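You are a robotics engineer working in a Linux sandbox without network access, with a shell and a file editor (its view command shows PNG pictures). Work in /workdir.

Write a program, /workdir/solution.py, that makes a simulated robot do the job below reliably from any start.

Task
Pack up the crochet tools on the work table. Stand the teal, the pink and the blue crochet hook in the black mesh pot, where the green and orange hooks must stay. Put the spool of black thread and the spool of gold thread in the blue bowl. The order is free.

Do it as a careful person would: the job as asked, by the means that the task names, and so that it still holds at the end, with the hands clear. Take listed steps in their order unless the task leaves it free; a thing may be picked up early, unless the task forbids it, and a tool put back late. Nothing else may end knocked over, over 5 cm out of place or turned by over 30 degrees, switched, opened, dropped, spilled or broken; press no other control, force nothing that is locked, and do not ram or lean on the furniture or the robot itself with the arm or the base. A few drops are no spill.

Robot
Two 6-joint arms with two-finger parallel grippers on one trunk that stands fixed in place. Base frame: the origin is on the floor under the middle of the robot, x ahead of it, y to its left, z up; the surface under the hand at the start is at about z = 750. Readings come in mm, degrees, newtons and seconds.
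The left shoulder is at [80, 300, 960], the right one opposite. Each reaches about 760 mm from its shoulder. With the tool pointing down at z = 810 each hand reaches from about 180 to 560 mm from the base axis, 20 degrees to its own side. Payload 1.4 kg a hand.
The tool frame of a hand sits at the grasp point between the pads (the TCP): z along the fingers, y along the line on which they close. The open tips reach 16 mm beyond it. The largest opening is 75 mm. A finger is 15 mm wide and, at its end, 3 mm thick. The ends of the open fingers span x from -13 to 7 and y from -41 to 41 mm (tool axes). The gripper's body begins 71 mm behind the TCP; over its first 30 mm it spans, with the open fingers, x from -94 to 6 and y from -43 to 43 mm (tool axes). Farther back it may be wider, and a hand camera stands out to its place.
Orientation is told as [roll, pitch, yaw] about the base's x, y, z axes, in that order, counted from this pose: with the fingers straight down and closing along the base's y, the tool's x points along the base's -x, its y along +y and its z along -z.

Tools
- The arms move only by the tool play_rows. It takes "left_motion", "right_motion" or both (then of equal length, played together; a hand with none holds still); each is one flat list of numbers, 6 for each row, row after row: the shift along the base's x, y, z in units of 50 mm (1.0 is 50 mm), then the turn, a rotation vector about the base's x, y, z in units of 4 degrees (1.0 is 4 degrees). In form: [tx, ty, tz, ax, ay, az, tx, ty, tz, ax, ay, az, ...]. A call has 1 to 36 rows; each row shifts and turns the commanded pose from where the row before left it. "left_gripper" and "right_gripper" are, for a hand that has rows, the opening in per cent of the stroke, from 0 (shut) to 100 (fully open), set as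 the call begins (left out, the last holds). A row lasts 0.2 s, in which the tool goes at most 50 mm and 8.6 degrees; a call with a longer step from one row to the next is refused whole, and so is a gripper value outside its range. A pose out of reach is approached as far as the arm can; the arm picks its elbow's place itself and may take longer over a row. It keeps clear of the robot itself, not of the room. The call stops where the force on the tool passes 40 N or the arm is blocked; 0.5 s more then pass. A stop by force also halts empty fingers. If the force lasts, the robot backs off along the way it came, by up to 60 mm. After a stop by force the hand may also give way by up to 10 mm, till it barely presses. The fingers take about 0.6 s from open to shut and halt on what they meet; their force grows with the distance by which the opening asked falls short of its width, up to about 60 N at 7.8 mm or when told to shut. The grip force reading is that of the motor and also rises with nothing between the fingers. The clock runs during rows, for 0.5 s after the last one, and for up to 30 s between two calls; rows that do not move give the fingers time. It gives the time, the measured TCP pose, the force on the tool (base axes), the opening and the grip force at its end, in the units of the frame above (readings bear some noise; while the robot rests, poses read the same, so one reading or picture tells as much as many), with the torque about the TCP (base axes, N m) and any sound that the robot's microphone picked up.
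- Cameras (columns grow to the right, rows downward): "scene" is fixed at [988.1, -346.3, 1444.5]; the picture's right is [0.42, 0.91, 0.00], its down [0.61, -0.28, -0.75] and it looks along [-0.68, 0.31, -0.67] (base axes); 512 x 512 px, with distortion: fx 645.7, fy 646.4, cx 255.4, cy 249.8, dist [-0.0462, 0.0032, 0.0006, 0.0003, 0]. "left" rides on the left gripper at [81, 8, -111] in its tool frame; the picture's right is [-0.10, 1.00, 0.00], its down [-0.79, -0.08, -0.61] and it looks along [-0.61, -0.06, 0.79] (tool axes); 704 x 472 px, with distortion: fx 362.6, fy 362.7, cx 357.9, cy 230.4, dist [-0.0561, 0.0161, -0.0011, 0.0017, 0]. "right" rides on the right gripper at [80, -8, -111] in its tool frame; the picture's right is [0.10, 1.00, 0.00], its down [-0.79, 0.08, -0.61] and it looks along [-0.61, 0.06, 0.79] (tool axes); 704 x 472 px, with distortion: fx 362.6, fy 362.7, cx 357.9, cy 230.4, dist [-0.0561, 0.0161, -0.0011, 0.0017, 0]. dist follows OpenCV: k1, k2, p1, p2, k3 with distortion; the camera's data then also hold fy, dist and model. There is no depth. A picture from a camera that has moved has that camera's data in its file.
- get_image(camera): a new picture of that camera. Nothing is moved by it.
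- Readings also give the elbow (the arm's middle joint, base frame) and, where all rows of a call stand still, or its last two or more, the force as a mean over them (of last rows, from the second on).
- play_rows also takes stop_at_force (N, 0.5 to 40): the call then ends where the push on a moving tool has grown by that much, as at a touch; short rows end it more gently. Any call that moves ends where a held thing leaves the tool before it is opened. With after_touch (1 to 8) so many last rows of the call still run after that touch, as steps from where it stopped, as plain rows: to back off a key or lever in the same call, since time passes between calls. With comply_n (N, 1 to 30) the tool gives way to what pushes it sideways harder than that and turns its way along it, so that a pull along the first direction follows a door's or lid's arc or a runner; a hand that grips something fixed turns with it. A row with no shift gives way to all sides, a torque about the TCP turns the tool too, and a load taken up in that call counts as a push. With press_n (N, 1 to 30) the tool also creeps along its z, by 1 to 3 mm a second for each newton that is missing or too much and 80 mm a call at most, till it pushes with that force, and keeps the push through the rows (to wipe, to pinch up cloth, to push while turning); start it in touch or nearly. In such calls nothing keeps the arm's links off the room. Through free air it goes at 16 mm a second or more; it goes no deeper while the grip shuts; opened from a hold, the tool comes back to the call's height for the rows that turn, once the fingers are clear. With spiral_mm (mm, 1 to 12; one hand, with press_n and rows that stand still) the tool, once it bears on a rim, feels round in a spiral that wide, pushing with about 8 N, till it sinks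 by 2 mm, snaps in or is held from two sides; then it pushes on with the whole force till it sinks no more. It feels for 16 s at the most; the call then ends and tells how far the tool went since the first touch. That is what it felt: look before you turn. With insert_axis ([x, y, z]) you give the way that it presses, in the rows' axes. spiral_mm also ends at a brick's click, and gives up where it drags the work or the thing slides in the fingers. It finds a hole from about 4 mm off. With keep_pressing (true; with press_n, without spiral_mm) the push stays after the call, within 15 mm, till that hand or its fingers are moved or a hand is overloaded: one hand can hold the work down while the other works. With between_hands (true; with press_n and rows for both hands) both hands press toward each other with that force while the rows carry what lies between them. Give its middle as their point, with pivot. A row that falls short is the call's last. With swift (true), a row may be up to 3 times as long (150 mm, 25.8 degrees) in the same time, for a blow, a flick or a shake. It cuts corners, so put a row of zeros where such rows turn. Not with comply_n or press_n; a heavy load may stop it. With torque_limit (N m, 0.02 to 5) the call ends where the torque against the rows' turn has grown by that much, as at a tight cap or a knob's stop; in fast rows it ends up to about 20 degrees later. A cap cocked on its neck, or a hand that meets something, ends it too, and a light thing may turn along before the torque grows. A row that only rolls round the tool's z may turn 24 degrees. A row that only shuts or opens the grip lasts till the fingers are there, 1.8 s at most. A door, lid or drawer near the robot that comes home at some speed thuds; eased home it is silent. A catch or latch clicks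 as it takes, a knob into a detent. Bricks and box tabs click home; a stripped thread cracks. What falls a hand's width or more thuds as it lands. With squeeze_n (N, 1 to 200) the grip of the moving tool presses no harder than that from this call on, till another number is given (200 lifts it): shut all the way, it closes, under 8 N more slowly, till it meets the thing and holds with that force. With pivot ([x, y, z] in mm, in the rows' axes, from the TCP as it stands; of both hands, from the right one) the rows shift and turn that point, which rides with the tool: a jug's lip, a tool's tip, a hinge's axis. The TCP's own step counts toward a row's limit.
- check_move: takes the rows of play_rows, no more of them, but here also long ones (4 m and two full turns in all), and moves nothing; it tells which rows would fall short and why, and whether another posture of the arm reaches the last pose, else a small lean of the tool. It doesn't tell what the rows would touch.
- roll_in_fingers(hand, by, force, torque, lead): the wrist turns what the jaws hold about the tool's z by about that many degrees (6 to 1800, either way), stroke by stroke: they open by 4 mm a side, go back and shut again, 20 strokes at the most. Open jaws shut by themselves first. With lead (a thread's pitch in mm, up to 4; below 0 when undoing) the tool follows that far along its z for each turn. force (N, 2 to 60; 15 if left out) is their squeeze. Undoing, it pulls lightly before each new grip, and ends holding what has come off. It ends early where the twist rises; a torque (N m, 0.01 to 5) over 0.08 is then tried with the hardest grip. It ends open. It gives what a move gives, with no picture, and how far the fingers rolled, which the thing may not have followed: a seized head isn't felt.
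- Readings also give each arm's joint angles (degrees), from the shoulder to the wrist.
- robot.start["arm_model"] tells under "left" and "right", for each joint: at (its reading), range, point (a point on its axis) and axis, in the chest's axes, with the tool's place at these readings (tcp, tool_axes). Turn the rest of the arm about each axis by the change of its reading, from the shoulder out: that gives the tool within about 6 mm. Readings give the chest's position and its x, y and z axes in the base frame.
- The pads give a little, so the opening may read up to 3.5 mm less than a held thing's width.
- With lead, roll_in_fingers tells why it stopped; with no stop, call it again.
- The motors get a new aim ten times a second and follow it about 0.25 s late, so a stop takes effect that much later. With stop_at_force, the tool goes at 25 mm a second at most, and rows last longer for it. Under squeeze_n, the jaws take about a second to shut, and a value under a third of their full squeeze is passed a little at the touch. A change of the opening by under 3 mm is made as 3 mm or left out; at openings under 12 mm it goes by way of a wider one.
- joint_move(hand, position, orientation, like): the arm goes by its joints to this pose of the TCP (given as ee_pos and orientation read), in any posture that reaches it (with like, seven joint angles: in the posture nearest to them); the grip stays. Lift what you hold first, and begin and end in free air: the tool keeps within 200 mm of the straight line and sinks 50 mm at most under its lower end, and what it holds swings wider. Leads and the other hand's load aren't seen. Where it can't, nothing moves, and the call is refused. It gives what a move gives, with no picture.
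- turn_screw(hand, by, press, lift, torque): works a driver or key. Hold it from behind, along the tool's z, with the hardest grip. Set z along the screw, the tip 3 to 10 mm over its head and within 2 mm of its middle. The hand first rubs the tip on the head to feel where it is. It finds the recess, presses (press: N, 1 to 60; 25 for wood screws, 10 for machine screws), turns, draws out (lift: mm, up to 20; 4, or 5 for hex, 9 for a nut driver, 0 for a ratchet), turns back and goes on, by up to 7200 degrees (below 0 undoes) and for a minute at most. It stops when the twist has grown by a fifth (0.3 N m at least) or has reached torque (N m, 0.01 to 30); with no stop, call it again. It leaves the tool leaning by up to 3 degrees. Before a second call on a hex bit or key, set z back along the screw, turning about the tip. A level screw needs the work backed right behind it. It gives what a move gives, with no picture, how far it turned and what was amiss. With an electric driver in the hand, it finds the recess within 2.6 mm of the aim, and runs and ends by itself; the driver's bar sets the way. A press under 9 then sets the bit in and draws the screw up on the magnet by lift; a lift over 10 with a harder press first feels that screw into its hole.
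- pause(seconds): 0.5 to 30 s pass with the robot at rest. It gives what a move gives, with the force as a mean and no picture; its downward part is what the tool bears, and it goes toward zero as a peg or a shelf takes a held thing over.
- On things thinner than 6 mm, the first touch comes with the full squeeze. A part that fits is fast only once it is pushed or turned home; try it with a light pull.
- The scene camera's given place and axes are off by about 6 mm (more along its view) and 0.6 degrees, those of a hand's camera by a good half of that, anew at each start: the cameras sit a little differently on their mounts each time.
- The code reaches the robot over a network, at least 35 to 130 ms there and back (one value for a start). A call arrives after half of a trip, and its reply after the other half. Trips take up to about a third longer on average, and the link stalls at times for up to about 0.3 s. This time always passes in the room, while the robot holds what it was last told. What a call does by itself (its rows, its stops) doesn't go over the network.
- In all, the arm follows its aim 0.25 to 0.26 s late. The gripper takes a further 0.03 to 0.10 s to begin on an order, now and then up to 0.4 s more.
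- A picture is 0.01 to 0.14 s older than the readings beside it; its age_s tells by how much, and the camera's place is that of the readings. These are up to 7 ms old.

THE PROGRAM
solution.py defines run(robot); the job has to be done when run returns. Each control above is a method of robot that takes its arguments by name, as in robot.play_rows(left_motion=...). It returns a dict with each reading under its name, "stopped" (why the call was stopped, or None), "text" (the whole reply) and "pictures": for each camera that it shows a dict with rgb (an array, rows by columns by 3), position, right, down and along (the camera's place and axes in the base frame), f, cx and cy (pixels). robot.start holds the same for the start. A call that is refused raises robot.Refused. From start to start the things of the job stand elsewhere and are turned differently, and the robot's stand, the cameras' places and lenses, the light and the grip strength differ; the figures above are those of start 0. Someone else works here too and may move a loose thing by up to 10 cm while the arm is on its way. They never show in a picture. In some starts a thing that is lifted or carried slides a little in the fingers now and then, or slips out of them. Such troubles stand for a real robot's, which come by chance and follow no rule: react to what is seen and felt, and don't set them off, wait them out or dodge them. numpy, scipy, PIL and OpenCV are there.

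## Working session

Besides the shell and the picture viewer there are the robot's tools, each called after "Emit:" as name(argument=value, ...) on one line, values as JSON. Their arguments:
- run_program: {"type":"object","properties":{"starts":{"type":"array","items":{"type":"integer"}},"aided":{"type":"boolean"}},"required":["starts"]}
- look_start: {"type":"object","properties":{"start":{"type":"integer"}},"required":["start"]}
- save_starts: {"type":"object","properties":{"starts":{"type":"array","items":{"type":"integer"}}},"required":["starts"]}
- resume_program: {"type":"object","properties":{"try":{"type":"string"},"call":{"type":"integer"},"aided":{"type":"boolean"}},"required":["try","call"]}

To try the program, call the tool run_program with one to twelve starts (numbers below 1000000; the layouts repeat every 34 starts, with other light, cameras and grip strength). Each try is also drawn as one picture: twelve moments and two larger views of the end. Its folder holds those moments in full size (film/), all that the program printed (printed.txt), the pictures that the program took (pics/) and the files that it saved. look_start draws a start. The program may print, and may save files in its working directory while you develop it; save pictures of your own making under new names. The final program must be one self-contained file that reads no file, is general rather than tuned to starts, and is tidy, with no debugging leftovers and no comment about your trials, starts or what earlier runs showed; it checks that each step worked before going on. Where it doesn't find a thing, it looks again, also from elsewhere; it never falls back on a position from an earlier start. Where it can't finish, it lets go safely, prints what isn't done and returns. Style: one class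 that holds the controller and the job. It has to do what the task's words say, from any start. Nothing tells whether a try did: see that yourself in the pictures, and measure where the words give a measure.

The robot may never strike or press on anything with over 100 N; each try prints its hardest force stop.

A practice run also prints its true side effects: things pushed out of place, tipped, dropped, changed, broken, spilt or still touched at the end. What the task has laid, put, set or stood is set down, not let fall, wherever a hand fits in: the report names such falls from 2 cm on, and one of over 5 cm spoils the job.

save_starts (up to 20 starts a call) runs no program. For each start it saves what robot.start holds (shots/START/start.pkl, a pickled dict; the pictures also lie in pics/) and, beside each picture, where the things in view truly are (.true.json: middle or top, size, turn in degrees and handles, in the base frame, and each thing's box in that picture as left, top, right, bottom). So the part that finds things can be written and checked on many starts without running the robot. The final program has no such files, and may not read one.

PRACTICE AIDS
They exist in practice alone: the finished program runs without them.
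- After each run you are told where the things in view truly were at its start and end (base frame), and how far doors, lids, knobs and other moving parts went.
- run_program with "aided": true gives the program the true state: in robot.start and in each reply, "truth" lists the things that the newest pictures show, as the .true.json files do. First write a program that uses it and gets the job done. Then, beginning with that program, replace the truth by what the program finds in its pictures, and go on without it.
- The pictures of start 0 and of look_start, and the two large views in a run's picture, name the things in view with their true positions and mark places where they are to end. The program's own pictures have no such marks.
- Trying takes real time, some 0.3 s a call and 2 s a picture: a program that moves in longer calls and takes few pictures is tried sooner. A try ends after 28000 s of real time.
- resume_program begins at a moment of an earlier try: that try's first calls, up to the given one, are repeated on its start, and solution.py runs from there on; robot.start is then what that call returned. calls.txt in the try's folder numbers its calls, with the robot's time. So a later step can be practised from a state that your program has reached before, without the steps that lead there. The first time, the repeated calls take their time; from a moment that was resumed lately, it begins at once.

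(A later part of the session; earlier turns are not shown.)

```bash
cd /workdir && ls && wc -l src/*.py dev/*.py && cat src/a_head.py src/b_kin.py src/c_cam.py
```

```text
cache
dev
pics
runs
shots
solution.py
src
start0
    17 src/a_head.py
   112 src/b_kin.py
   219 src/c_cam.py
   284 src/d_see.py
   117 src/e_room.py
   213 src/k_ctl.py
   194 src/l_plan.py
   299 src/m_job.py
     9 dev/cal.py
    18 dev/cam.py
    33 dev/col.py
    47 dev/core.py
    17 dev/e1.py
    12 dev/e2.py
    24 dev/e3.py
     5 dev/e4.py
    12 dev/fake.py
    26 dev/fitmodel.py
    20 dev/fr.py
    36 dev/kin.py
    15 dev/lay.py
    76 dev/loc.py
    35 dev/maps.py
    11 dev/mont.py
    35 dev/mover.py
    11 dev/p1.py
    15 dev/p2.py
    40 dev/pnp.py
    21 dev/rec.py
    20 dev/see1.py
    14 dev/sheet.py
    56 dev/trace.py
    12 dev/v1.py
    26 dev/v2.py
    32 dev/v3.py
    30 dev/world.py
  2163 total
"""Pack up the crochet tools: three hooks into the mesh pot, two spools into the blue bowl.

The robot first photographs the table with both hand cameras and calibrates its arms on the
cloth's texture. Every grasp and every release is then planned against what the cameras show,
looked at again from close by, and checked afterwards. Units are mm and degrees, in the base frame.
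"""
from types import SimpleNamespace as Record

import cv2
import numpy as np
from scipy import ndimage
from scipy.optimize import least_squares, minimize
from scipy.spatial.transform import Rotation

TABLE = 750.0
UP = np.array([0.0, 0.0, 1.0])

# ---------------------------------------------------------------- the arms

SIDE = {"left": 1, "right": -1}
OTHER = {"left": "right", "right": "left"}
STROKE = 75.0
UPPER_ARM, FOREARM, WRIST, STRAIGHT_ELBOW = 264.0, 252.25, 74.0, 13.76
WRIST_TO_TCP = np.array([44.0, 0.0, 166.3])
JOINT_LOW = np.array([-148.0, -88.0, STRAIGHT_ELBOW, -88.0, 2.0, -118.0])
JOINT_HIGH = np.array([173.0, 118.0, 175.0, 88.0, 178.0, 118.0])
FINGERS_DOWN = np.diag([-1.0, 1.0, -1.0])
LINK_WEIGHTS = np.array([13.7, 9.8, 4.9, 3.9, 6.9])

# An arm's calibration: 6 joint offsets, 3 for the shift of its foot, 4 for the sag of joints
# 2 to 5 per N m, and 6 for the seat of its camera. These are the prior's mean and spread.
ARM_MEAN = np.array([0.0] * 9 + [0.04, 0.13, 0.35, 0.55] + [0.0] * 6)
ARM_SPREAD = np.array([1, 1, 1, 3, 3, 3, 12, 8, 5, 0.02, 0.06, 0.15, 0.2, 0.7, 0.5, 0.9, 0.35, 0.35, 0.35])


def unit(v):
    return v / np.maximum(np.linalg.norm(v, axis=-1, keepdims=True), 1e-9)


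def turn(axis, degrees):
    """Rotation matrices about the x, y or z axis (0, 1, 2)."""
    a = np.radians(degrees)
    i, j = (axis + 1) % 3, (axis + 2) % 3
    m = np.zeros(np.shape(a) + (3, 3))
    m[..., axis, axis] = 1
    m[..., i, i] = m[..., j, j] = np.cos(a)
    m[..., j, i] = np.sin(a)
    m[..., i, j] = -np.sin(a)
    return m


def from_rotvec(degrees):
    return Rotation.from_rotvec(degrees, degrees=True).as_matrix()


def to_rotvec(matrix):
    return Rotation.from_matrix(matrix).as_rotvec(degrees=True)


def attitude(heading, pitch=0.0, bank=0.0, roll=0.0):
    """Tool axes for fingers that lean from straight down toward a heading, the camera behind them."""
    return turn(2, heading) @ turn(0, bank) @ turn(1, np.negative(pitch)) @ FINGERS_DOWN @ turn(2, roll)


def foot(hand):
    return np.array([60.0, 300.0 * SIDE[hand], 960.0])


def chain(hand, q):
    """Shoulder, elbow, wrist joint, wrist centre and TCP, the wrist's axes and the tool's axes."""
    q1, q2, q3, q4, q5, q6 = np.moveaxis(q, -1, 0)
    swing = turn(2, -SIDE[hand] * q1)
    wrist_axes = swing @ turn(1, q2 + q3 + q4)
    tool = wrist_axes @ turn(0, -SIDE[hand] * (q5 - 90)) @ turn(2, -SIDE[hand] * q6)
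    links = [foot(hand) + 20 * swing[..., 0], UPPER_ARM * (swing @ turn(1, q2))[..., 2],
             FOREARM * (swing @ turn(1, q2 + q3 - STRAIGHT_ELBOW))[..., 2],
             WRIST * wrist_axes[..., 2], tool @ WRIST_TO_TCP]
    return np.cumsum(np.stack(links, -2), -2), wrist_axes, tool


def forward(hand, q):
    points, _, tool = chain(hand, q)
    return points[..., 4, :], tool


def inverse(hand, p, axes):
    """Joint angles for a tool pose; out of reach, the elbow's angle lies below its range."""
    w = p - axes @ WRIST_TO_TCP - foot(hand)
    swing = np.degrees(np.arctan2(w[..., 1], w[..., 0]))
    m = turn(2, -swing) @ axes
    pitch = np.arctan2(m[..., 0, 2], m[..., 2, 2]) % (2 * np.pi)
    out = np.hypot(w[..., 0], w[..., 1]) - 20 - WRIST * np.sin(pitch)
    rise = w[..., 2] - WRIST * np.cos(pitch)
    cosine = (out ** 2 + rise ** 2 - UPPER_ARM ** 2 - FOREARM ** 2) / (2 * UPPER_ARM * FOREARM)
    bend = np.arccos(np.clip(cosine, -1, 1)) - np.sqrt(2 * np.maximum(cosine - 1, 0))
    lift = np.arctan2(out, rise) - np.arctan2(FOREARM * np.sin(bend), UPPER_ARM + FOREARM * np.cos(bend))
    q2, q3 = np.degrees(lift), np.degrees(bend) + STRAIGHT_ELBOW
    q5 = 90 + SIDE[hand] * np.degrees(np.arcsin(np.clip(m[..., 1, 2], -1, 1)))
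    q6 = -SIDE[hand] * np.degrees(np.arctan2(m[..., 1, 0], m[..., 1, 1]))
    return np.stack([-SIDE[hand] * swing, q2, q3, np.degrees(pitch) - q2 - q3, q5, q6], -1)


def joint_margin(q):
    return np.minimum(q - JOINT_LOW, JOINT_HIGH - q).min(-1)


def joint_error(hand, q, calibration):
    """How far the links stand from the motors' readings: fixed offsets and sag under their weight."""
    points, wrist_axes, tool = chain(hand, q)
    masses = np.concatenate([(points[..., :3, :] + points[..., 1:4, :]) / 2, points[..., 3:4, :],
                             (points[..., 4, :] + tool @ [-40.0, 0, -95])[..., None, :]], -2)
    error = np.zeros(np.shape(q)) + calibration[:6]
    for j in range(4):
        axis = wrist_axes[..., 1] if j < 3 else -SIDE[hand] * wrist_axes[..., 0]
        moment = (LINK_WEIGHTS[j:, None] * (masses[..., j:, :] - points[..., j:j + 1, :])).sum(-2) / 1000
        error[..., j + 1] += calibration[9 + j] * (moment[..., 0] * axis[..., 1] - moment[..., 1] * axis[..., 0])
    return error


def true_pose(hand, q, calibration):
    p, axes = forward(hand, q + joint_error(hand, q, calibration))
    return p + calibration[6:9], axes


def motor_angles(hand, p, axes, calibration):
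    q = inverse(hand, p - calibration[6:9], axes)
    return q - joint_error(hand, q - calibration[:6], calibration)


# ---------------------------------------------------------------- cameras

# Hull of one finger, measured from its pad, and the outlines of both as the left camera sees them.
FINGER_HULL = np.array([(7, 0, 17), (7, 3.5, 16), (7, 10, -14), (7, 25, -54), (7, 25, -72), (7, 2, -72),
                        (-6, 0, 17), (-13, 0, 13), (-60, 2, -30), (-94, 2, -50), (-94, 25, -72)], float)
FINGER_OUTLINES = [
    [(6, -40.8, 15.4), (6, -43, 6), (6, -45.3, -7.5), (6, -46.6, -12.7), (6, -50.7, -21.2), (6, -54.8, -29.8)],
    [(6, 40.5, 13.9), (6, 42.4, 1.5), (6, 45, -10.6), (6, 47.1, -16.7), (6, 51.7, -28.7)],
    [(4.5, -37.5, 16.4), (-1.6, -37.5, 15.7), (-8.1, -38, 13.8), (-18.2, -38.7, 5.5), (-36.5, -40, -12.4)],
    [(4.1, 37.5, 17.7), (-5.3, 37.5, 18.7), (-15.1, 38, 13.9), (-25.4, 38.7, 5.7), (-41.7, 40, -11.4)]]


def nominal_seat(hand):
    """Place and axes (right, down, along) of a hand's camera in the tool frame."""
    s = SIDE[hand]
    axes = [[-0.0974 * s, -0.787, -0.6092], [0.9952, -0.077 * s, -0.0597 * s], [0, -0.6122, 0.7907]]
    return np.array([80.45, 7.9 * s, -111.5]), Rotation.from_matrix(axes).as_matrix()


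def make_view(name, picture):
    axes = Rotation.from_matrix(np.column_stack([picture[k] for k in ("right", "down", "along")])).as_matrix()
    lens = np.array([[picture["f"], 0, picture["cx"]], [0, picture.get("fy", picture["f"]), picture["cy"]], [0, 0, 1.0]])
    return Record(name=name, rgb=np.asarray(picture["rgb"]), place=np.array(picture["position"], float), axes=axes,
                  lens=lens, dist=np.array(picture.get("dist", np.zeros(5)), float))


def project(view, points):
    """Pixels of points; what lies behind or far beside the camera lands outside the picture."""
    c = (points - view.place) @ view.axes
    depth = np.maximum(c[..., 2], 0.6 * np.hypot(c[..., 0], c[..., 1]) + 1e-6)
    x, y = c[..., 0] / depth, c[..., 1] / depth
    k1, k2, p1, p2, k3 = view.dist
    r2 = x * x + y * y
    gain = 1 + r2 * (k1 + r2 * (k2 + r2 * k3))
    u = x * gain + 2 * p1 * x * y + p2 * (r2 + 2 * x * x)
    v = y * gain + 2 * p2 * x * y + p1 * (r2 + 2 * y * y)
    return np.stack([view.lens[0, 0] * u + view.lens[0, 2], view.lens[1, 1] * v + view.lens[1, 2]], -1)


def rays(view, pixels):
    flat = cv2.undistortPoints(np.asarray(pixels, float).reshape(-1, 1, 2), view.lens, view.dist)[:, 0]
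    return unit(np.column_stack([flat, np.ones(len(flat))]) @ view.axes.T)


def meet_plane(origin, directions, point, normal=UP):
    return origin + directions * (((point - origin) @ normal) / (directions @ normal))[..., None]


def sample(image, pixels):
    """The image's values at pixels of any shape; 0 outside."""
    flat = pixels.reshape(-1, 2).astype(np.float32)
    rows = np.resize(flat, (-(-len(flat) // 512), 512, 2))
    values = cv2.remap(image, rows, None, cv2.INTER_LINEAR)
    return values.reshape((-1,) + image.shape[2:])[:len(flat)].reshape(pixels.shape[:-1] + image.shape[2:])


def blur(image, sigma):
    return cv2.GaussianBlur(image, (0, 0), sigma)


def fill_hull(mask, view, points):
    ahead = (points - view.place) @ view.axes[:, 2] > 5
    if ahead.sum() > 2:
        cv2.fillConvexPoly(mask, cv2.convexHull(project(view, points[ahead]).astype(np.int32)), 1)
    return mask


def robot_mask(view, arms, margin):
    """1 where the robot hides the room; arms maps a hand to its joint points, tool axes and opening."""
    mask = np.zeros(view.rgb.shape[:2], np.uint8)
    ball = unit(np.array(np.meshgrid(*[[-1.0, 0, 1]] * 3)).reshape(3, -1).T)
    for hand, (joints, tool, opening) in arms.items():
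        for s in (1, -1):
            fill_hull(mask, view, joints[4] + ((FINGER_HULL + [0, opening / 2, 0]) * [1, s, 1]) @ tool.T)
        body = np.array(np.meshgrid([7.0, -95], [-50.0, 50], [-63.0, -100])).reshape(3, -1).T
        fill_hull(mask, view, joints[4] + body @ tool.T)
        if hand != view.name:
            neck, stalk, lens = joints[4] + np.array([[-44, 0, -100], [-20, 0, -124], [86, 0, -124]]) @ tool.T
            for a, b, radius in [(joints[0], joints[1], 45), (joints[1], joints[2], 45), (joints[2], joints[3], 62),
                                 (joints[3], neck, 42), (stalk, lens, 14)]:
                fill_hull(mask, view, np.vstack([a + radius * ball, b + radius * ball]))
    return cv2.dilate(mask, np.ones((2 * margin + 1,) * 2, np.uint8))


def seat_from_fingers(hand, views):
    """The camera's place in the tool frame, from the outline of the open fingers, which never moves."""
    slopes = []
    for view in views:
        grey = blur(np.log(view.rgb.mean(2, dtype=np.float32) + 10), 0.8)
        slopes.append(np.hypot(cv2.Sobel(grey, cv2.CV_32F, 1, 0), cv2.Sobel(grey, cv2.CV_32F, 0, 1)))
    edges = np.sqrt(np.minimum(np.median(slopes, 0), 0.8)).astype(np.float32)
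    edges -= blur(edges, 5)
    outline = np.vstack([np.linspace(a, b, 8) for line in FINGER_OUTLINES for a, b in zip(line, line[1:])])
    outline[:, 1] *= SIDE[hand]
    place, axes = nominal_seat(hand)
    camera = Record(place=np.zeros(3), axes=axes, lens=views[0].lens, dist=views[0].dist)
    for span, steps, sigma in ((10, 21, 1.5), (1.6, 9, 0.7), (0.4, 9, 0.5)):
        places = place + np.array(np.meshgrid(*[np.linspace(-span, span, steps)] * 3)).reshape(3, -1).T
        place = places[sample(blur(edges, sigma), project(camera, outline - places[:, None])).mean(1).argmax()]
    return place


# ---------------------------------------------------------------- registration on the cloth

def table_grid(step):
    x, y = np.meshgrid(np.arange(270.0, 920, step), np.arange(-500.0, 500, step), indexing="ij")
    return np.stack([x, y, np.full_like(x, TABLE)], -1)


CLOTH_STEP = 1.5
CLOTH = table_grid(CLOTH_STEP)


def pixel_size(view, points):
    """Length on the table that one pixel covers."""
    return ((points - view.place) ** 2).sum(-1) / max(view.place[2] - TABLE, 1) / view.lens[0, 0]


def cloth_texture(view):
    """The bare cloth's mottling as seen from above, and the weight that each of its cells deserves."""
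    smooth = blur(view.rgb.astype(np.float32), 1.2)
    bare = (np.ptp(smooth, axis=2) < 0.22 * (smooth.max(2) + 25)) & (smooth.mean(2) < 115) & (view.hidden == 0)
    bare = cv2.erode(bare.astype(np.uint8), np.ones((5, 5), np.uint8)).astype(np.float32)
    pixels, size = project(view, CLOTH), pixel_size(view, CLOTH)
    valid = ((sample(bare, pixels) > 0.99) & (size < 3.5)).astype(np.float32)
    grey = sample(np.log(blur(view.rgb.mean(2, dtype=np.float32), 0.8) + 12), pixels) * valid
    fine, broad = (blur(grey, sigma) / (blur(valid, sigma) + 1e-4) for sigma in (1.2, 7))
    return np.clip(fine - broad, -0.12, 0.12) * valid, (valid / (1 + size)).astype(np.float32)


def blend_textures(textures):
    weight = sum(w for _, w in textures)
    return sum(t * w for t, w in textures) / (weight + 1e-6), weight


def match_textures(a, b, radius, step=16, half=16):
    """Pairs of table points at which two textures show the same patch, outliers removed."""
    shared = cv2.blur(((a[1] > 0) & (b[1] > 0)).astype(np.float32), (2 * half + 1,) * 2)
    edge = half + radius
    pairs = []
    for i, j in np.argwhere(shared[edge:-edge:step, edge:-edge:step] > 0.7) * step + edge:
        fit = cv2.matchTemplate(b[0][i - edge:i + edge + 1, j - edge:j + edge + 1],
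                                a[0][i - half:i + half + 1, j - half:j + half + 1], cv2.TM_CCOEFF_NORMED)
        r, c = np.unravel_index(fit.argmax(), fit.shape)
        if fit[r, c] > 0.5 and 0 < r < 2 * radius and 0 < c < 2 * radius:
            peak = [k - radius + (f[0] - f[2]) / (2 * (f[0] + f[2] - 2 * f[1]) - 1e-9)
                    for k, f in ((r, fit[r - 1:r + 2, c]), (c, fit[r, c - 1:c + 2]))]
            pairs.append((CLOTH[i, j], CLOTH[i, j] + CLOTH_STEP * np.append(peak, 0)))
    pairs = np.array(pairs).reshape(-1, 2, 3)
    if len(pairs) < 8:
        return pairs[:0]
    warp, inliers = cv2.findHomography(pairs[:, 0, :2].copy(), pairs[:, 1, :2].copy(), cv2.RANSAC, 3.0)
    return pairs[:0] if warp is None or inliers.sum() < 8 else pairs[inliers.ravel() > 0]


def register(view, reference, radii, spread):
    """Correct a view's pose till its cloth agrees with the reference; False leaves it as it was."""
    place, axes, change = view.place, view.axes, np.zeros(6)
    for radius in radii:
        pairs = match_textures(cloth_texture(view), reference, radius, step=12)
        if len(pairs) < 10:
            view.place, view.axes = place, axes
            return False
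        seen = (pairs[:, 0] - view.place) @ view.axes

        def misfit(x):
            hits = meet_plane(place + x[:3], seen @ (from_rotvec(x[3:]) @ axes).T, TABLE * UP)
            return np.append((hits - pairs[:, 1])[:, :2], x / np.repeat(spread, 3))

        change = least_squares(misfit, change, loss="soft_l1").x
        view.place, view.axes = place + change[:3], from_rotvec(change[3:]) @ axes
    return True


def camera_pose(hand, q, seat, calibration):
    p, tool = true_pose(hand, q, calibration)
    return p + tool @ (seat + calibration[13:16]), tool @ from_rotvec(calibration[16:]) @ nominal_seat(hand)[1]


def adjust(views, seats, calibrations, scene_pose):
    """Bundle adjustment of the views' poses and both arms' calibrations over all pairs of views."""
    textures = [cloth_texture(view) for view in views]
    index, seen, spread = [], [], []
    for a in range(len(views)):
        for b in range(a):
            pairs = match_textures(textures[a], textures[b], 6, step=22)
            index += [(a, b)] * len(pairs)
            seen.append(np.stack([(pairs[:, k] - views[v].place) @ views[v].axes for k, v in enumerate((a, b))], 1))
            spread.append(0.6 + 0.3 * (pixel_size(views[a], pairs[:, 0]) + pixel_size(views[b], pairs[:, 1])))
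    index, seen, spread = np.array(index, int).reshape(-1, 2), np.vstack(seen), np.concatenate(spread)
    places, axes = np.array([v.place for v in views]), np.array([v.axes for v in views])
    own = {name: [i for i, v in enumerate(views) if v.name == name] for name in ("scene", *SIDE)}

    def unpack(x):
        change = x[:6 * len(views)].reshape(-1, 6)
        arms = dict(zip(SIDE, x[6 * len(views):].reshape(2, -1)))
        return places + change[:, :3], from_rotvec(change[:, 3:]) @ axes, arms

    def misfit(x):
        place, axis, arms = unpack(x)
        hits = meet_plane(place[index], np.einsum("nkij,nkj->nki", axis[index], seen), TABLE * UP)
        apart = ((hits[:, 0] - hits[:, 1])[:, :2] / spread[:, None]).ravel()
        terms = [apart / (1 + apart ** 2) ** 0.25]
        for name, rows in own.items():
            if rows and name == "scene":
                terms += [(place[rows] - scene_pose[0]) / 5, to_rotvec(axis[rows] @ scene_pose[1].T) / 0.45]
            elif rows:
                p, a = camera_pose(name, np.array([views[i].q for i in rows]), seats[name], arms[name])
                terms += [(place[rows] - p) / 0.7, to_rotvec(axis[rows] @ a.transpose(0, 2, 1)) / 0.13]
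        terms += [(arms[hand] - ARM_MEAN) / ARM_SPREAD for hand in SIDE]
        return np.concatenate([t.ravel() for t in terms])

    start = np.concatenate([np.zeros(6 * len(views)), calibrations["left"], calibrations["right"]])
    place, axis, arms = unpack(least_squares(misfit, start, method="lm", ftol=1e-3, max_nfev=8 * len(start)).x)
    for view, p, a in zip(views, place, axis):
        view.place, view.axes = p, a
    return arms
```

```bash
cd /workdir && cat src/d_see.py src/e_room.py
```

```text
# ---------------------------------------------------------------- finding things

HOOK_LENGTH = 149.0
HOOK_RADIUS = {"teal": 2.0, "pink": 2.2, "blue": 3.0, "green": 2.2, "orange": 2.5}
SPOOL_RADIUS, SPOOL_LENGTH = 10.0, 56.0
BOWL_RADIUS, BOWL_RIM, BOWL_FLOOR = 54.5, TABLE + 46, TABLE + 7
POT_RADIUS, POT_RIM, POT_FLOOR = 40.0, TABLE + 98, TABLE + 4
CLOTH_TINT = np.array([1.07, 0.975, 0.955])

# Hue, its tolerance and the least saturation of each colour.
HUES = {"teal": (186, 15, 0.3), "pink": (334, 17, 0.25), "blue": (224, 15, 0.35), "green": (120, 45, 0.16),
        "orange": (24, 15, 0.45), "gold": (47, 17, 0.35), "bowl": (205, 19, 0.15)}


def ramp(x, low, high):
    return np.clip((x - low) / (high - low), 0, 1)


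def develop(view):
    """Balance a view's colours on the cloth and note the cloth's brightness."""
    pixels = project(view, CLOTH[100::5, ::5].reshape(-1, 3))
    colours = sample(view.rgb.astype(np.float32), pixels)[seen_at(view, pixels)]
    colours = colours[(np.ptp(colours, axis=1) < 0.3 * colours.max(1)) & (colours.mean(1) < 120)]
    cloth = np.median(colours, 0) if len(colours) > 50 else 50 * CLOTH_TINT
    view.level = float(cloth.mean())
    view.colour = blur((view.rgb * (CLOTH_TINT * view.level / cloth)).astype(np.float32), 0.6)
    view.maps = {}


def seen_at(view, pixels):
    return sample(1 - view.hidden, pixels) > 0


def colour_map(view, name):
    """How much each pixel looks like the named colour, from 0 to 1."""
    if name not in view.maps:
        hue, saturation, value = cv2.split(cv2.cvtColor(view.colour, cv2.COLOR_RGB2HSV))
        level = min(view.level, 60)
        if name == "white":
            likeness = ramp(view.colour.min(2) / level, 1.7, 2.7) * ramp(saturation, 0.42, 0.3)
        elif name == "black":
            likeness = ramp(view.colour[..., 1] / level, 2.0, 1.3) * (1 - colour_map(view, "gold"))
        elif name == "wire":
            grey = np.log(view.colour.min(2) + 10)
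            likeness = ramp(cv2.morphologyEx(grey, cv2.MORPH_TOPHAT, np.ones((9, 9))), 0.1, 0.7)
        elif name == "clutter":
            likeness = np.maximum(ramp(value / view.level, 2.0, 2.6), ramp(saturation * value / (value + 30), 0.2, 0.3))
        else:
            centre, tolerance, least = HUES[name]
            likeness = (ramp(np.abs((hue - centre + 180) % 360 - 180), tolerance, 0.6 * tolerance)
                        * ramp(saturation, 0.6 * least, 1.2 * least) * ramp(saturation * value / level, 0.5 * least, 1.5 * least))
        view.maps[name] = (likeness * (1 - view.hidden)).astype(np.float32)
    return view.maps[name]


def look_up(view, name, points):
    """A colour map's values at points in space, and whether the view shows them."""
    pixels = project(view, points)
    return sample(colour_map(view, name), pixels), seen_at(view, pixels)


def ring(radius, count):
    angles = np.linspace(0, 2 * np.pi, count, endpoint=False)
    return radius * np.column_stack([np.cos(angles), np.sin(angles), np.zeros(count)])


def pixel_span(view, points):
    return np.linalg.norm(points - view.place, axis=-1, keepdims=True) / view.lens[0, 0]


def ridge(views, name, points, direction):
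    """Mean contrast of a hook's colour against both sides of it, and the weight of the views that show it."""
    total, weight = 0.0, 0.0
    for view in views:
        span = pixel_span(view, points)
        across = unit(np.cross(direction, points - view.place))
        core, seen = look_up(view, name, points + 0.5 * HOOK_RADIUS[name] * np.multiply.outer([-1, 1], across))
        sides, _ = look_up(view, name, points + np.multiply.outer([-1, 1], across * (HOOK_RADIUS[name] + 3 + 2 * span)))
        share = seen.all(0) / (0.7 + span[..., 0])
        total, weight = total + share * (core.mean(0) - sides.max(0)), weight + share
    return total / np.maximum(weight, 1e-6), weight


def hook_cloud(views, name, plane, inside):
    """Points where a hook's colour is seen: on a plane, or else at the depth on which the views agree."""
    cloud = [np.zeros((0, 3))]
    for view in views:
        mask = (colour_map(view, name) > 0.5).astype(np.uint8)
        depth = cv2.distanceTransform(mask, cv2.DIST_L2, 3)
        pixels = np.argwhere((depth > 0) & (depth >= cv2.dilate(depth, np.ones((3, 3)))))[:, ::-1]
        if len(pixels):
            directions = rays(view, pixels[::len(pixels) // 200 + 1])
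            if plane:
                cloud.append(meet_plane(view.place, directions, *plane))
            else:
                points = view.place + directions[:, None] * np.arange(60.0, 620, 2)[:, None] * (1 + (view.name == "scene"))
                votes = sum(look_up(other, name, points)[0] for other in views if other is not view) * inside(points)
                best = votes.argmax(1)
                cloud.append(points[np.arange(len(best)), best][votes.max(1) > 0.5])
    cloud = np.vstack(cloud)
    return cloud[inside(cloud)]


def centre_hook(views, name, ends, plane):
    """Shift a hook's ends sideways onto the middle of its colour in all views."""
    t = np.linspace(0.04, 0.96, 24)[:, None]
    taps = np.linspace(-1, 1, 17)[:, None]
    for reach in (5.0, 3.5, 3.0):
        direction, points = unit(ends[1] - ends[0]), ends[0] + t * (ends[1] - ends[0])
        first = unit(np.cross(direction, plane[1] if plane else UP + [1e-3, 0, 0]))
        free = np.array([first] if plane else [first, np.cross(direction, first)])
        rows, offsets = [0.15 * np.eye(2 * len(free))], [np.zeros(2 * len(free))]
        for view in views:
            span = pixel_span(view, points)
            across, offset = unit(np.cross(direction, points - view.place)), taps * (HOOK_RADIUS[name] + reach)
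            values, seen = look_up(view, name, points + offset[..., None] * across)
            weight = seen.all(0) * ramp(values.max(0) - values[[0, -1]].max(0), 0.2, 0.7) / (0.5 + span[:, 0])
            rows.append(weight[:, None] * np.hstack([(1 - t) * across @ free.T, t * across @ free.T]))
            offsets.append(weight * (values * offset).sum(0) / (values.sum(0) + 1e-6))
        ends = ends + np.linalg.lstsq(np.vstack(rows), np.concatenate(offsets), rcond=None)[0].reshape(2, -1) @ free
    return ends


def slide_hook(views, name, middles, directions, step):
    """For each line, the stretch of a hook's length that shows its colour best: middles, scores, shares seen."""
    along = np.arange(-HOOK_LENGTH, HOOK_LENGTH, step)
    contrast, weight = ridge(views, name, middles[:, None] + along[:, None] * directions[:, None], directions[:, None])
    seen = np.minimum(weight / 0.4, 1)
    gain, share = (ndimage.uniform_filter1d(v, int(HOOK_LENGTH / step), mode="constant") for v in ((contrast - 0.2) * seen, seen))
    best = (gain - 1e-5 * np.abs(along)).argmax(1)
    rows = np.arange(len(best))
    return middles + along[best, None] * directions, gain[rows, best] + 0.2 * share[rows, best], share[rows, best]


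def find_hook(views, name, inside, plane=None):
    """The best match for a hook among the points that inside() accepts, on a plane (point, normal) if given."""
    cloud = hook_cloud(views, name, plane, inside)
    if len(cloud) < 6:
        return None
    a, b = cloud[np.random.default_rng(0).integers(len(cloud), size=(2, 3000))]
    keep = np.flatnonzero(np.abs(np.linalg.norm(a - b, axis=1) - 85) < 65)[:500]
    if not len(keep):
        return None
    middles, directions = (a + b)[keep] / 2, unit(a - b)[keep]
    middles, scores, _ = slide_hook(views, name, middles, directions, 7.0)
    found = []
    for i in np.argsort(-scores)[:4]:
        ends = centre_hook(views, name, middles[i] + np.outer([-0.5, 0.5], HOOK_LENGTH * directions[i]), plane)
        direction = unit(ends[1:] - ends[:1])
        middle, score, share = slide_hook(views, name, ends.mean(0)[None], direction, 0.5)
        found.append(Record(ends=middle + np.outer([-0.5, 0.5], HOOK_LENGTH * direction), score=score[0], share=share[0]))
    return max(found, key=lambda hook: hook.score)


def spool_score(views, name, middles, axes):
    """How well spools of the named thread match the views: pale flanges, thread between them, nothing pale around."""
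    total, weight = 0.0, 0.0
    for view in views:
        toward = unit(view.place - middles)
        facing = (toward * axes).sum(-1, keepdims=True)
        out = axes * np.where(facing < 0, -1, 1)
        near = unit(toward - facing * axes)
        frame = np.stack([out, near, np.cross(out, near)], -2)
        disc = np.array([(27, 0, 0), (27, 7.5, 0), (27, -7.5, 0), (27, 5, 6), (27, 5, -6), (27, -4, 7), (27, -4, -7)])
        around = np.array([(27, 0, 13), (27, 0, -13), (30, -9, 9), (30, -9, -9), (30, -12.5, 0)])
        flange = np.array([(-26.5, 10, 0), (-26.5, 8, 6), (-26.5, 8, -6)])
        thread = np.array([(t, 8, s) for t in (-18, -6, 6, 17) for s in (-4, 4)])
        (disc, seen), (around, _), (flange, _), (thread, thread_seen) = (
            look_up(view, colour, middles[:, None] + points @ frame)
            for colour, points in (("white", disc), ("white", around), ("white", flange), (name, thread)))
        share = seen.all(1) * (thread_seen.mean(1) > 0.4) / (0.7 + pixel_span(view, middles)[:, 0])
        body = thread.sum(1) / np.maximum(thread_seen.sum(1), 1)
        total += share * np.stack([disc.mean(1) - around.mean(1), body, flange.mean(1)])
        weight += share
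    disc, body, flange = np.maximum(total / (weight + 0.1), 0)
    return disc * np.sqrt(body) * (0.8 + 0.4 * flange)


def find_spool(views, name, cells, lying):
    """The best match for a spool that stands or lies on the given points of the ground."""
    flanges = cells + UP * (SPOOL_RADIUS if lying else SPOOL_LENGTH - 1)
    values, seen = np.sum([look_up(view, "white", flanges) for view in views], 0)
    flanges = flanges[values > (0.3 if lying else 0.5) * np.maximum(seen, 1)]
    if not len(flanges):
        return None
    axes = ring(1, 24) if lying else UP[None]
    middles, axes = (flanges[:, None] - 27 * axes).reshape(-1, 3), np.tile(axes, (len(flanges), 1))
    best = spool_score(views, name, middles, axes).argmax()
    middle, axis = middles[best], axes[best]
    for span in (4.0, 2.5):
        x, y, angle = np.array(np.meshgrid(*[np.linspace(-span, span, 9)] * 2, np.arange(-3, 4) * span if lying else 0)).reshape(3, -1)
        middles, axes = middle + np.column_stack([x, y, 0 * x]), turn(2, angle) @ axis
        scores = spool_score(views, name, middles, axes)
        weights = np.exp((scores - scores.max()) / 0.04)
        middle, axis = weights @ middles / weights.sum(), unit(weights @ axes)
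    return Record(ends=middle + np.outer([-0.5, 0.5], SPOOL_LENGTH * axis), score=scores.max())


def aim_at_spool(view, name, ends):
    """A spool shifted across the line of sight to where one view shows it."""
    middle, axis = ends.mean(0), unit(ends[1] - ends[0])
    across = frame(middle - view.place, [0.01, 0, 1])[:, 1:]
    for span in (10.0, 3.0):
        middles = middle + np.column_stack(combinations(*[np.linspace(-span, span, 15)] * 2)) @ across.T
        scores = spool_score([view], name, middles, np.tile(axis, (len(middles), 1)))
        weights = np.exp((scores - scores.max()) / 0.04)
        middle = weights @ middles / weights.sum()
    return Record(ends=ends + middle - ends.mean(0), score=scores.max())


def best_of(matches, least):
    return max([match for match in matches if match and match.score > least], key=lambda match: match.score, default=None)


def find_rim(views, name, height, inner, outer):
    """The circle at a height that shows a colour at the inner radius and lacks it at the outer ones."""
    cells = table_grid(1.5) + UP * (height - TABLE)
    looks = [(*look_up(view, name, cells), 1 / (0.7 + pixel_span(view, cells)[..., 0])) for view in views]
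    weight = sum(seen * share for _, seen, share in looks)
    mean = (sum(value * share for value, _, share in looks) / (weight + 0.05)).astype(np.float32)
    distance = 1.5 * np.hypot(*np.mgrid[-45:46, -45:46])
    inner_band, *outer_bands = (np.exp(-((distance - radius) / 1.8) ** 2) for radius in (inner, *outer))
    kernel = inner_band / inner_band.sum() - sum(band / band.sum() for band in outer_bands) / len(outer_bands)
    scores = cv2.filter2D(mean, -1, kernel, borderType=cv2.BORDER_CONSTANT)
    weights = np.exp((scores - scores.max()) / 0.02) * (scores > 0.9 * scores.max())
    near = np.linalg.norm(cells - cells.reshape(-1, 3)[scores.argmax()], axis=-1) < 8
    return Record(centre=np.average(cells[near], 0, weights[near] + 1e-9), score=scores.max())


def find_bowl(views):
    return find_rim(views, "bowl", BOWL_RIM, BOWL_RADIUS - 4, [BOWL_RADIUS + 3])


def find_pot(views):
    return find_rim(views, "wire", POT_RIM, POT_RADIUS - 1.5, [POT_RADIUS - 8, POT_RADIUS + 5])


def mean_colour(views, name, points):
    values, seen = np.sum([look_up(view, name, points) for view in views], 0)
    return values / np.maximum(seen, 1), seen


GROUND_STEP = 2.5
GROUND = table_grid(GROUND_STEP)


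def measure_ground(views, shapes):
    """Heights of the clutter on the ground grid, and the table's outline; shapes are point sets to leave out.

    The room is swept level by level: a surface lies where the views agree on its texture.
    """
    layers = []
    for view in views:
        tops = np.zeros(view.hidden.shape, np.float32)
        for points in shapes:
            tops = np.maximum(tops, fill_hull(np.zeros_like(view.hidden), view, points) * np.float32(points[:, 2].max() - TABLE))
        tops[view.hidden > 0] = np.inf
        layers.append((np.dstack([blur(np.log(view.colour.max(2) + 15), 0.7), tops == 0, colour_map(view, "clutter")]), tops))

    def level(height):
        total = energy = count = clutter = empty = 0.0
        for view, (layer, tops) in zip(views, layers):
            pixels = project(view, GROUND + UP * height)
            grey, seen, likeness = cv2.split(sample(layer, pixels))
            seen = (seen > 0.99).astype(np.float32)
            texture = (grey - blur(grey * seen, 2.4) / (blur(seen, 2.4) + 1e-4)) * seen
            texture /= np.sqrt(blur(texture ** 2, 2.4) + 1e-3)
            total, energy, count, clutter = total + texture, energy + texture ** 2, count + seen, clutter + likeness * seen
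            empty = empty + sample(((tops > 0) & (tops < height + 3)).astype(np.float32), pixels)
        return blur((total ** 2 - energy) / np.maximum(count * (count - 1), 12), 2.4), clutter / np.maximum(count + empty, 1), count

    levels = np.arange(1.5, 125, 3)
    agreement, clutter, count = (np.array(part) for part in zip(*map(level, levels)))
    bare = cv2.morphologyEx(((clutter[0] < 0.3) & (count[0] > 1)).astype(np.uint8), cv2.MORPH_OPEN, np.ones((11, 11)))
    parts = ndimage.label(bare)[0]
    cloth = (parts == 1 + np.bincount(parts.ravel())[1:].argmax()).astype(np.uint8)
    table = cv2.fillConvexPoly(np.zeros_like(cloth), cv2.convexHull(cv2.findNonZero(cloth)), 1) > 0
    scores = agreement * ramp(clutter, 0.35, 0.75) * ramp(count, 2, 5) - 0.08 * ramp(levels, 50, 80)[:, None, None]
    scores[0] = np.maximum(agreement[0], 0.1)
    heights = ndimage.grey_opening(ndimage.median_filter(levels[scores.argmax(0)] - levels[0], 5), 6)
    heights = np.maximum(heights + 1.5 * (heights > 0), 3.0 * ((clutter[0] > 0.4) & (count[0] > 1)))
    return heights * ndimage.binary_erosion(table, iterations=4), table


# ---------------------------------------------------------------- shapes and distances

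# Balls (x, y, z, radius) that fill a finger, measured from its pad, and the rest of the left hand.
FINGER_BALLS = np.array([(x, r, z, r) for z, first, last, count, r in [
    (14.5, -4, 5.5, 3, 1.5), (9, -14, 5, 4, 2.2), (1, -21, 4, 4, 3.2), (-9, -29, 2.5, 5, 4.7),
    (-21, -42, 0.5, 5, 6.7), (-35, -62, -2, 5, 9), (-52, -82, -5, 5, 12)] for x in np.linspace(first, last, count)])
HAND_BALLS = np.array([(x, y, -80, 20) for x in (-76, -44, -12) for y in (-32, 0, 32)]
                      + [(-44, 0, -115, 32), (-44, 0, -145, 34), (86, 8, -124, 16)]
                      + [(x, 0, -124, 10) for x in (0, 20, 40, 60)], float)
LINK_BALLS = [(0, 0.5, 45), (0, 1, 50), (1, 0.25, 42), (1, 0.5, 42), (1, 0.75, 42), (1, 1, 42), (2, 1, 50)]
PAD = np.array([(7, 16), (-5, 16), (-13, 11), (-30, -12), (7, -12)], float)

# Radius and height of the middle of each vessel's wall.
BOWL_WALL = np.array([(0, 4.5), (22, 4.5), (37, 13), (47, 27), (53, 44)], float)
POT_WALL = np.array([(0, 2.5), (38.5, 2.5), (38.5, 96.5)])
FIELD_STEP = 4.0


def is_hook(name):
    return name in HOOK_RADIUS


def combinations(*options):
    """Every combination of the options, one array for each."""
    return [np.asarray(values, float)[index.ravel()] for values, index in zip(options, np.indices([len(o) for o in options]))]


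def frame(first, second):
    """Right-handed axes: along the first direction, then toward the second."""
    first, second = np.broadcast_arrays(unit(first), second)
    third = unit(np.cross(first, second))
    return np.stack([first, np.cross(third, first), third], -1)


def carry(p, axes, points):
    """Points of the tool frame in the base frame."""
    return p[..., None, :] + points @ np.swapaxes(axes, -1, -2)


def robot_balls(hand, joints, tool, opening):
    gap = np.multiply.outer(np.broadcast_to(opening, joints.shape[:-2]) / 2, [0, 1, 0])[..., None, :]
    parts = [carry(joints[..., 4, :], tool, (FINGER_BALLS[:, :3] + gap) * [1, s, 1]) for s in (1, -1)]
    parts.append(carry(joints[..., 4, :], tool, HAND_BALLS[:, :3] * [1, SIDE[hand], 1]))
    parts += [(1 - t) * joints[..., i:i + 1, :] + t * joints[..., i + 1:i + 2, :] for i, t, _ in LINK_BALLS]
    radii = np.concatenate([FINGER_BALLS[:, 3], FINGER_BALLS[:, 3], HAND_BALLS[:, 3], [r for _, _, r in LINK_BALLS]])
    return np.concatenate(parts, -2), radii


def thing_balls(name, ends):
    radius, count = (HOOK_RADIUS[name] + 0.5, 20) if is_hook(name) else (SPOOL_RADIUS + 1, 5)
    inset = 0 if is_hook(name) else 0.16
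    t = np.linspace(inset, 1 - inset, count)[:, None]
    return (1 - t) * ends[..., :1, :] + t * ends[..., 1:, :], np.full(count, radius)


def segment_distance(points, a, b):
    t = np.clip((points - a) @ (b - a) / ((b - a) @ (b - a)), 0, 1)
    return np.linalg.norm(points - a - t[..., None] * (b - a), axis=-1)


def from_axis(points, centre):
    return np.linalg.norm((points - centre)[..., :2], axis=-1)


def wall_distance(points, centre, wall):
    section = np.stack([from_axis(points, centre), points[..., 2] - TABLE], -1)
    return np.min([segment_distance(section, a, b) for a, b in zip(wall, wall[1:])], 0)


def thing_distance(points, name, ends):
    if is_hook(name):
        return segment_distance(points, *ends) - HOOK_RADIUS[name] - 0.5
    axis, offset = unit(ends[1] - ends[0]), points - ends.mean(0)
    along = offset @ axis
    beyond = np.stack([np.abs(along) - SPOOL_LENGTH / 2, np.linalg.norm(np.cross(offset, axis), axis=-1) - SPOOL_RADIUS])
    return np.linalg.norm(np.maximum(beyond, 0), axis=0) + np.minimum(beyond.max(0), 0)


def distance_field(heights):
    """Distance to the clutter for every cell of the ground grid, at every FIELD_STEP above the table."""
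    levels = np.arange(0, 200, FIELD_STEP, dtype=np.float32)
    field = np.full(heights.shape + levels.shape, 200.0 ** 2, np.float32)
    for top in np.unique(heights[heights > 0]):
        apart = GROUND_STEP * cv2.distanceTransform((heights < top).astype(np.uint8), cv2.DIST_L2, cv2.DIST_MASK_PRECISE)
        np.minimum(field, apart[..., None] ** 2 + np.maximum(levels - np.float32(top), 0) ** 2, out=field)
    return np.sqrt(field)


def on_grid(values, points):
    """A ground map's or the distance field's values at points."""
    index = (points - GROUND[0, 0]) / [GROUND_STEP, GROUND_STEP, FIELD_STEP]
    return ndimage.map_coordinates(values, np.moveaxis(index, -1, 0)[:values.ndim], order=1, mode="nearest")


def pad_overlap(ends):
    """How long a stretch of a thing's axis, given in the tool frame, lies well inside the pads."""
    points = (ends[..., :1, :] + np.linspace(0.02, 0.98, 25)[:, None] * np.diff(ends, axis=-2))[..., ::2]
    inward = unit(np.roll(PAD, -1, 0) - PAD) @ [[0, 1], [-1, 0]]
    inset = ((points[..., None, :] - PAD) * inward).sum(-1).min(-1)
    return ramp(inset, 0, 5).mean(-1) * np.linalg.norm(ends[..., 1, :] - ends[..., 0, :], axis=-1)


def hook_grips(name, stub, side, lean, depth):
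    """A hook's ends in the tool frame, the short one first, and the direction across it toward the fingertips.

    The long end points to the camera's side (1) or away from it (-1), and the fingers lean toward it.
    """
    cosine, sine = np.cos(np.radians(lean)), np.sin(np.radians(lean))
    along, down = np.stack([side * cosine, 0 * sine, sine], -1), np.stack([-side * sine, 0 * sine, cosine], -1)
    corners = np.insert(PAD[:3], 1, 0, axis=1)
    reach = down @ corners.T
    weights = np.exp((reach - reach.max(-1, keepdims=True)) / 2)
    tip = weights @ corners / weights.sum(-1, keepdims=True)
    pinch = tip + down * (reach.max(-1) - (tip * down).sum(-1) - HOOK_RADIUS[name] - depth)[..., None]
    return pinch[..., None, :] + np.stack([-stub, HOOK_LENGTH - stub], -1)[..., None] * along[..., None, :], down
```

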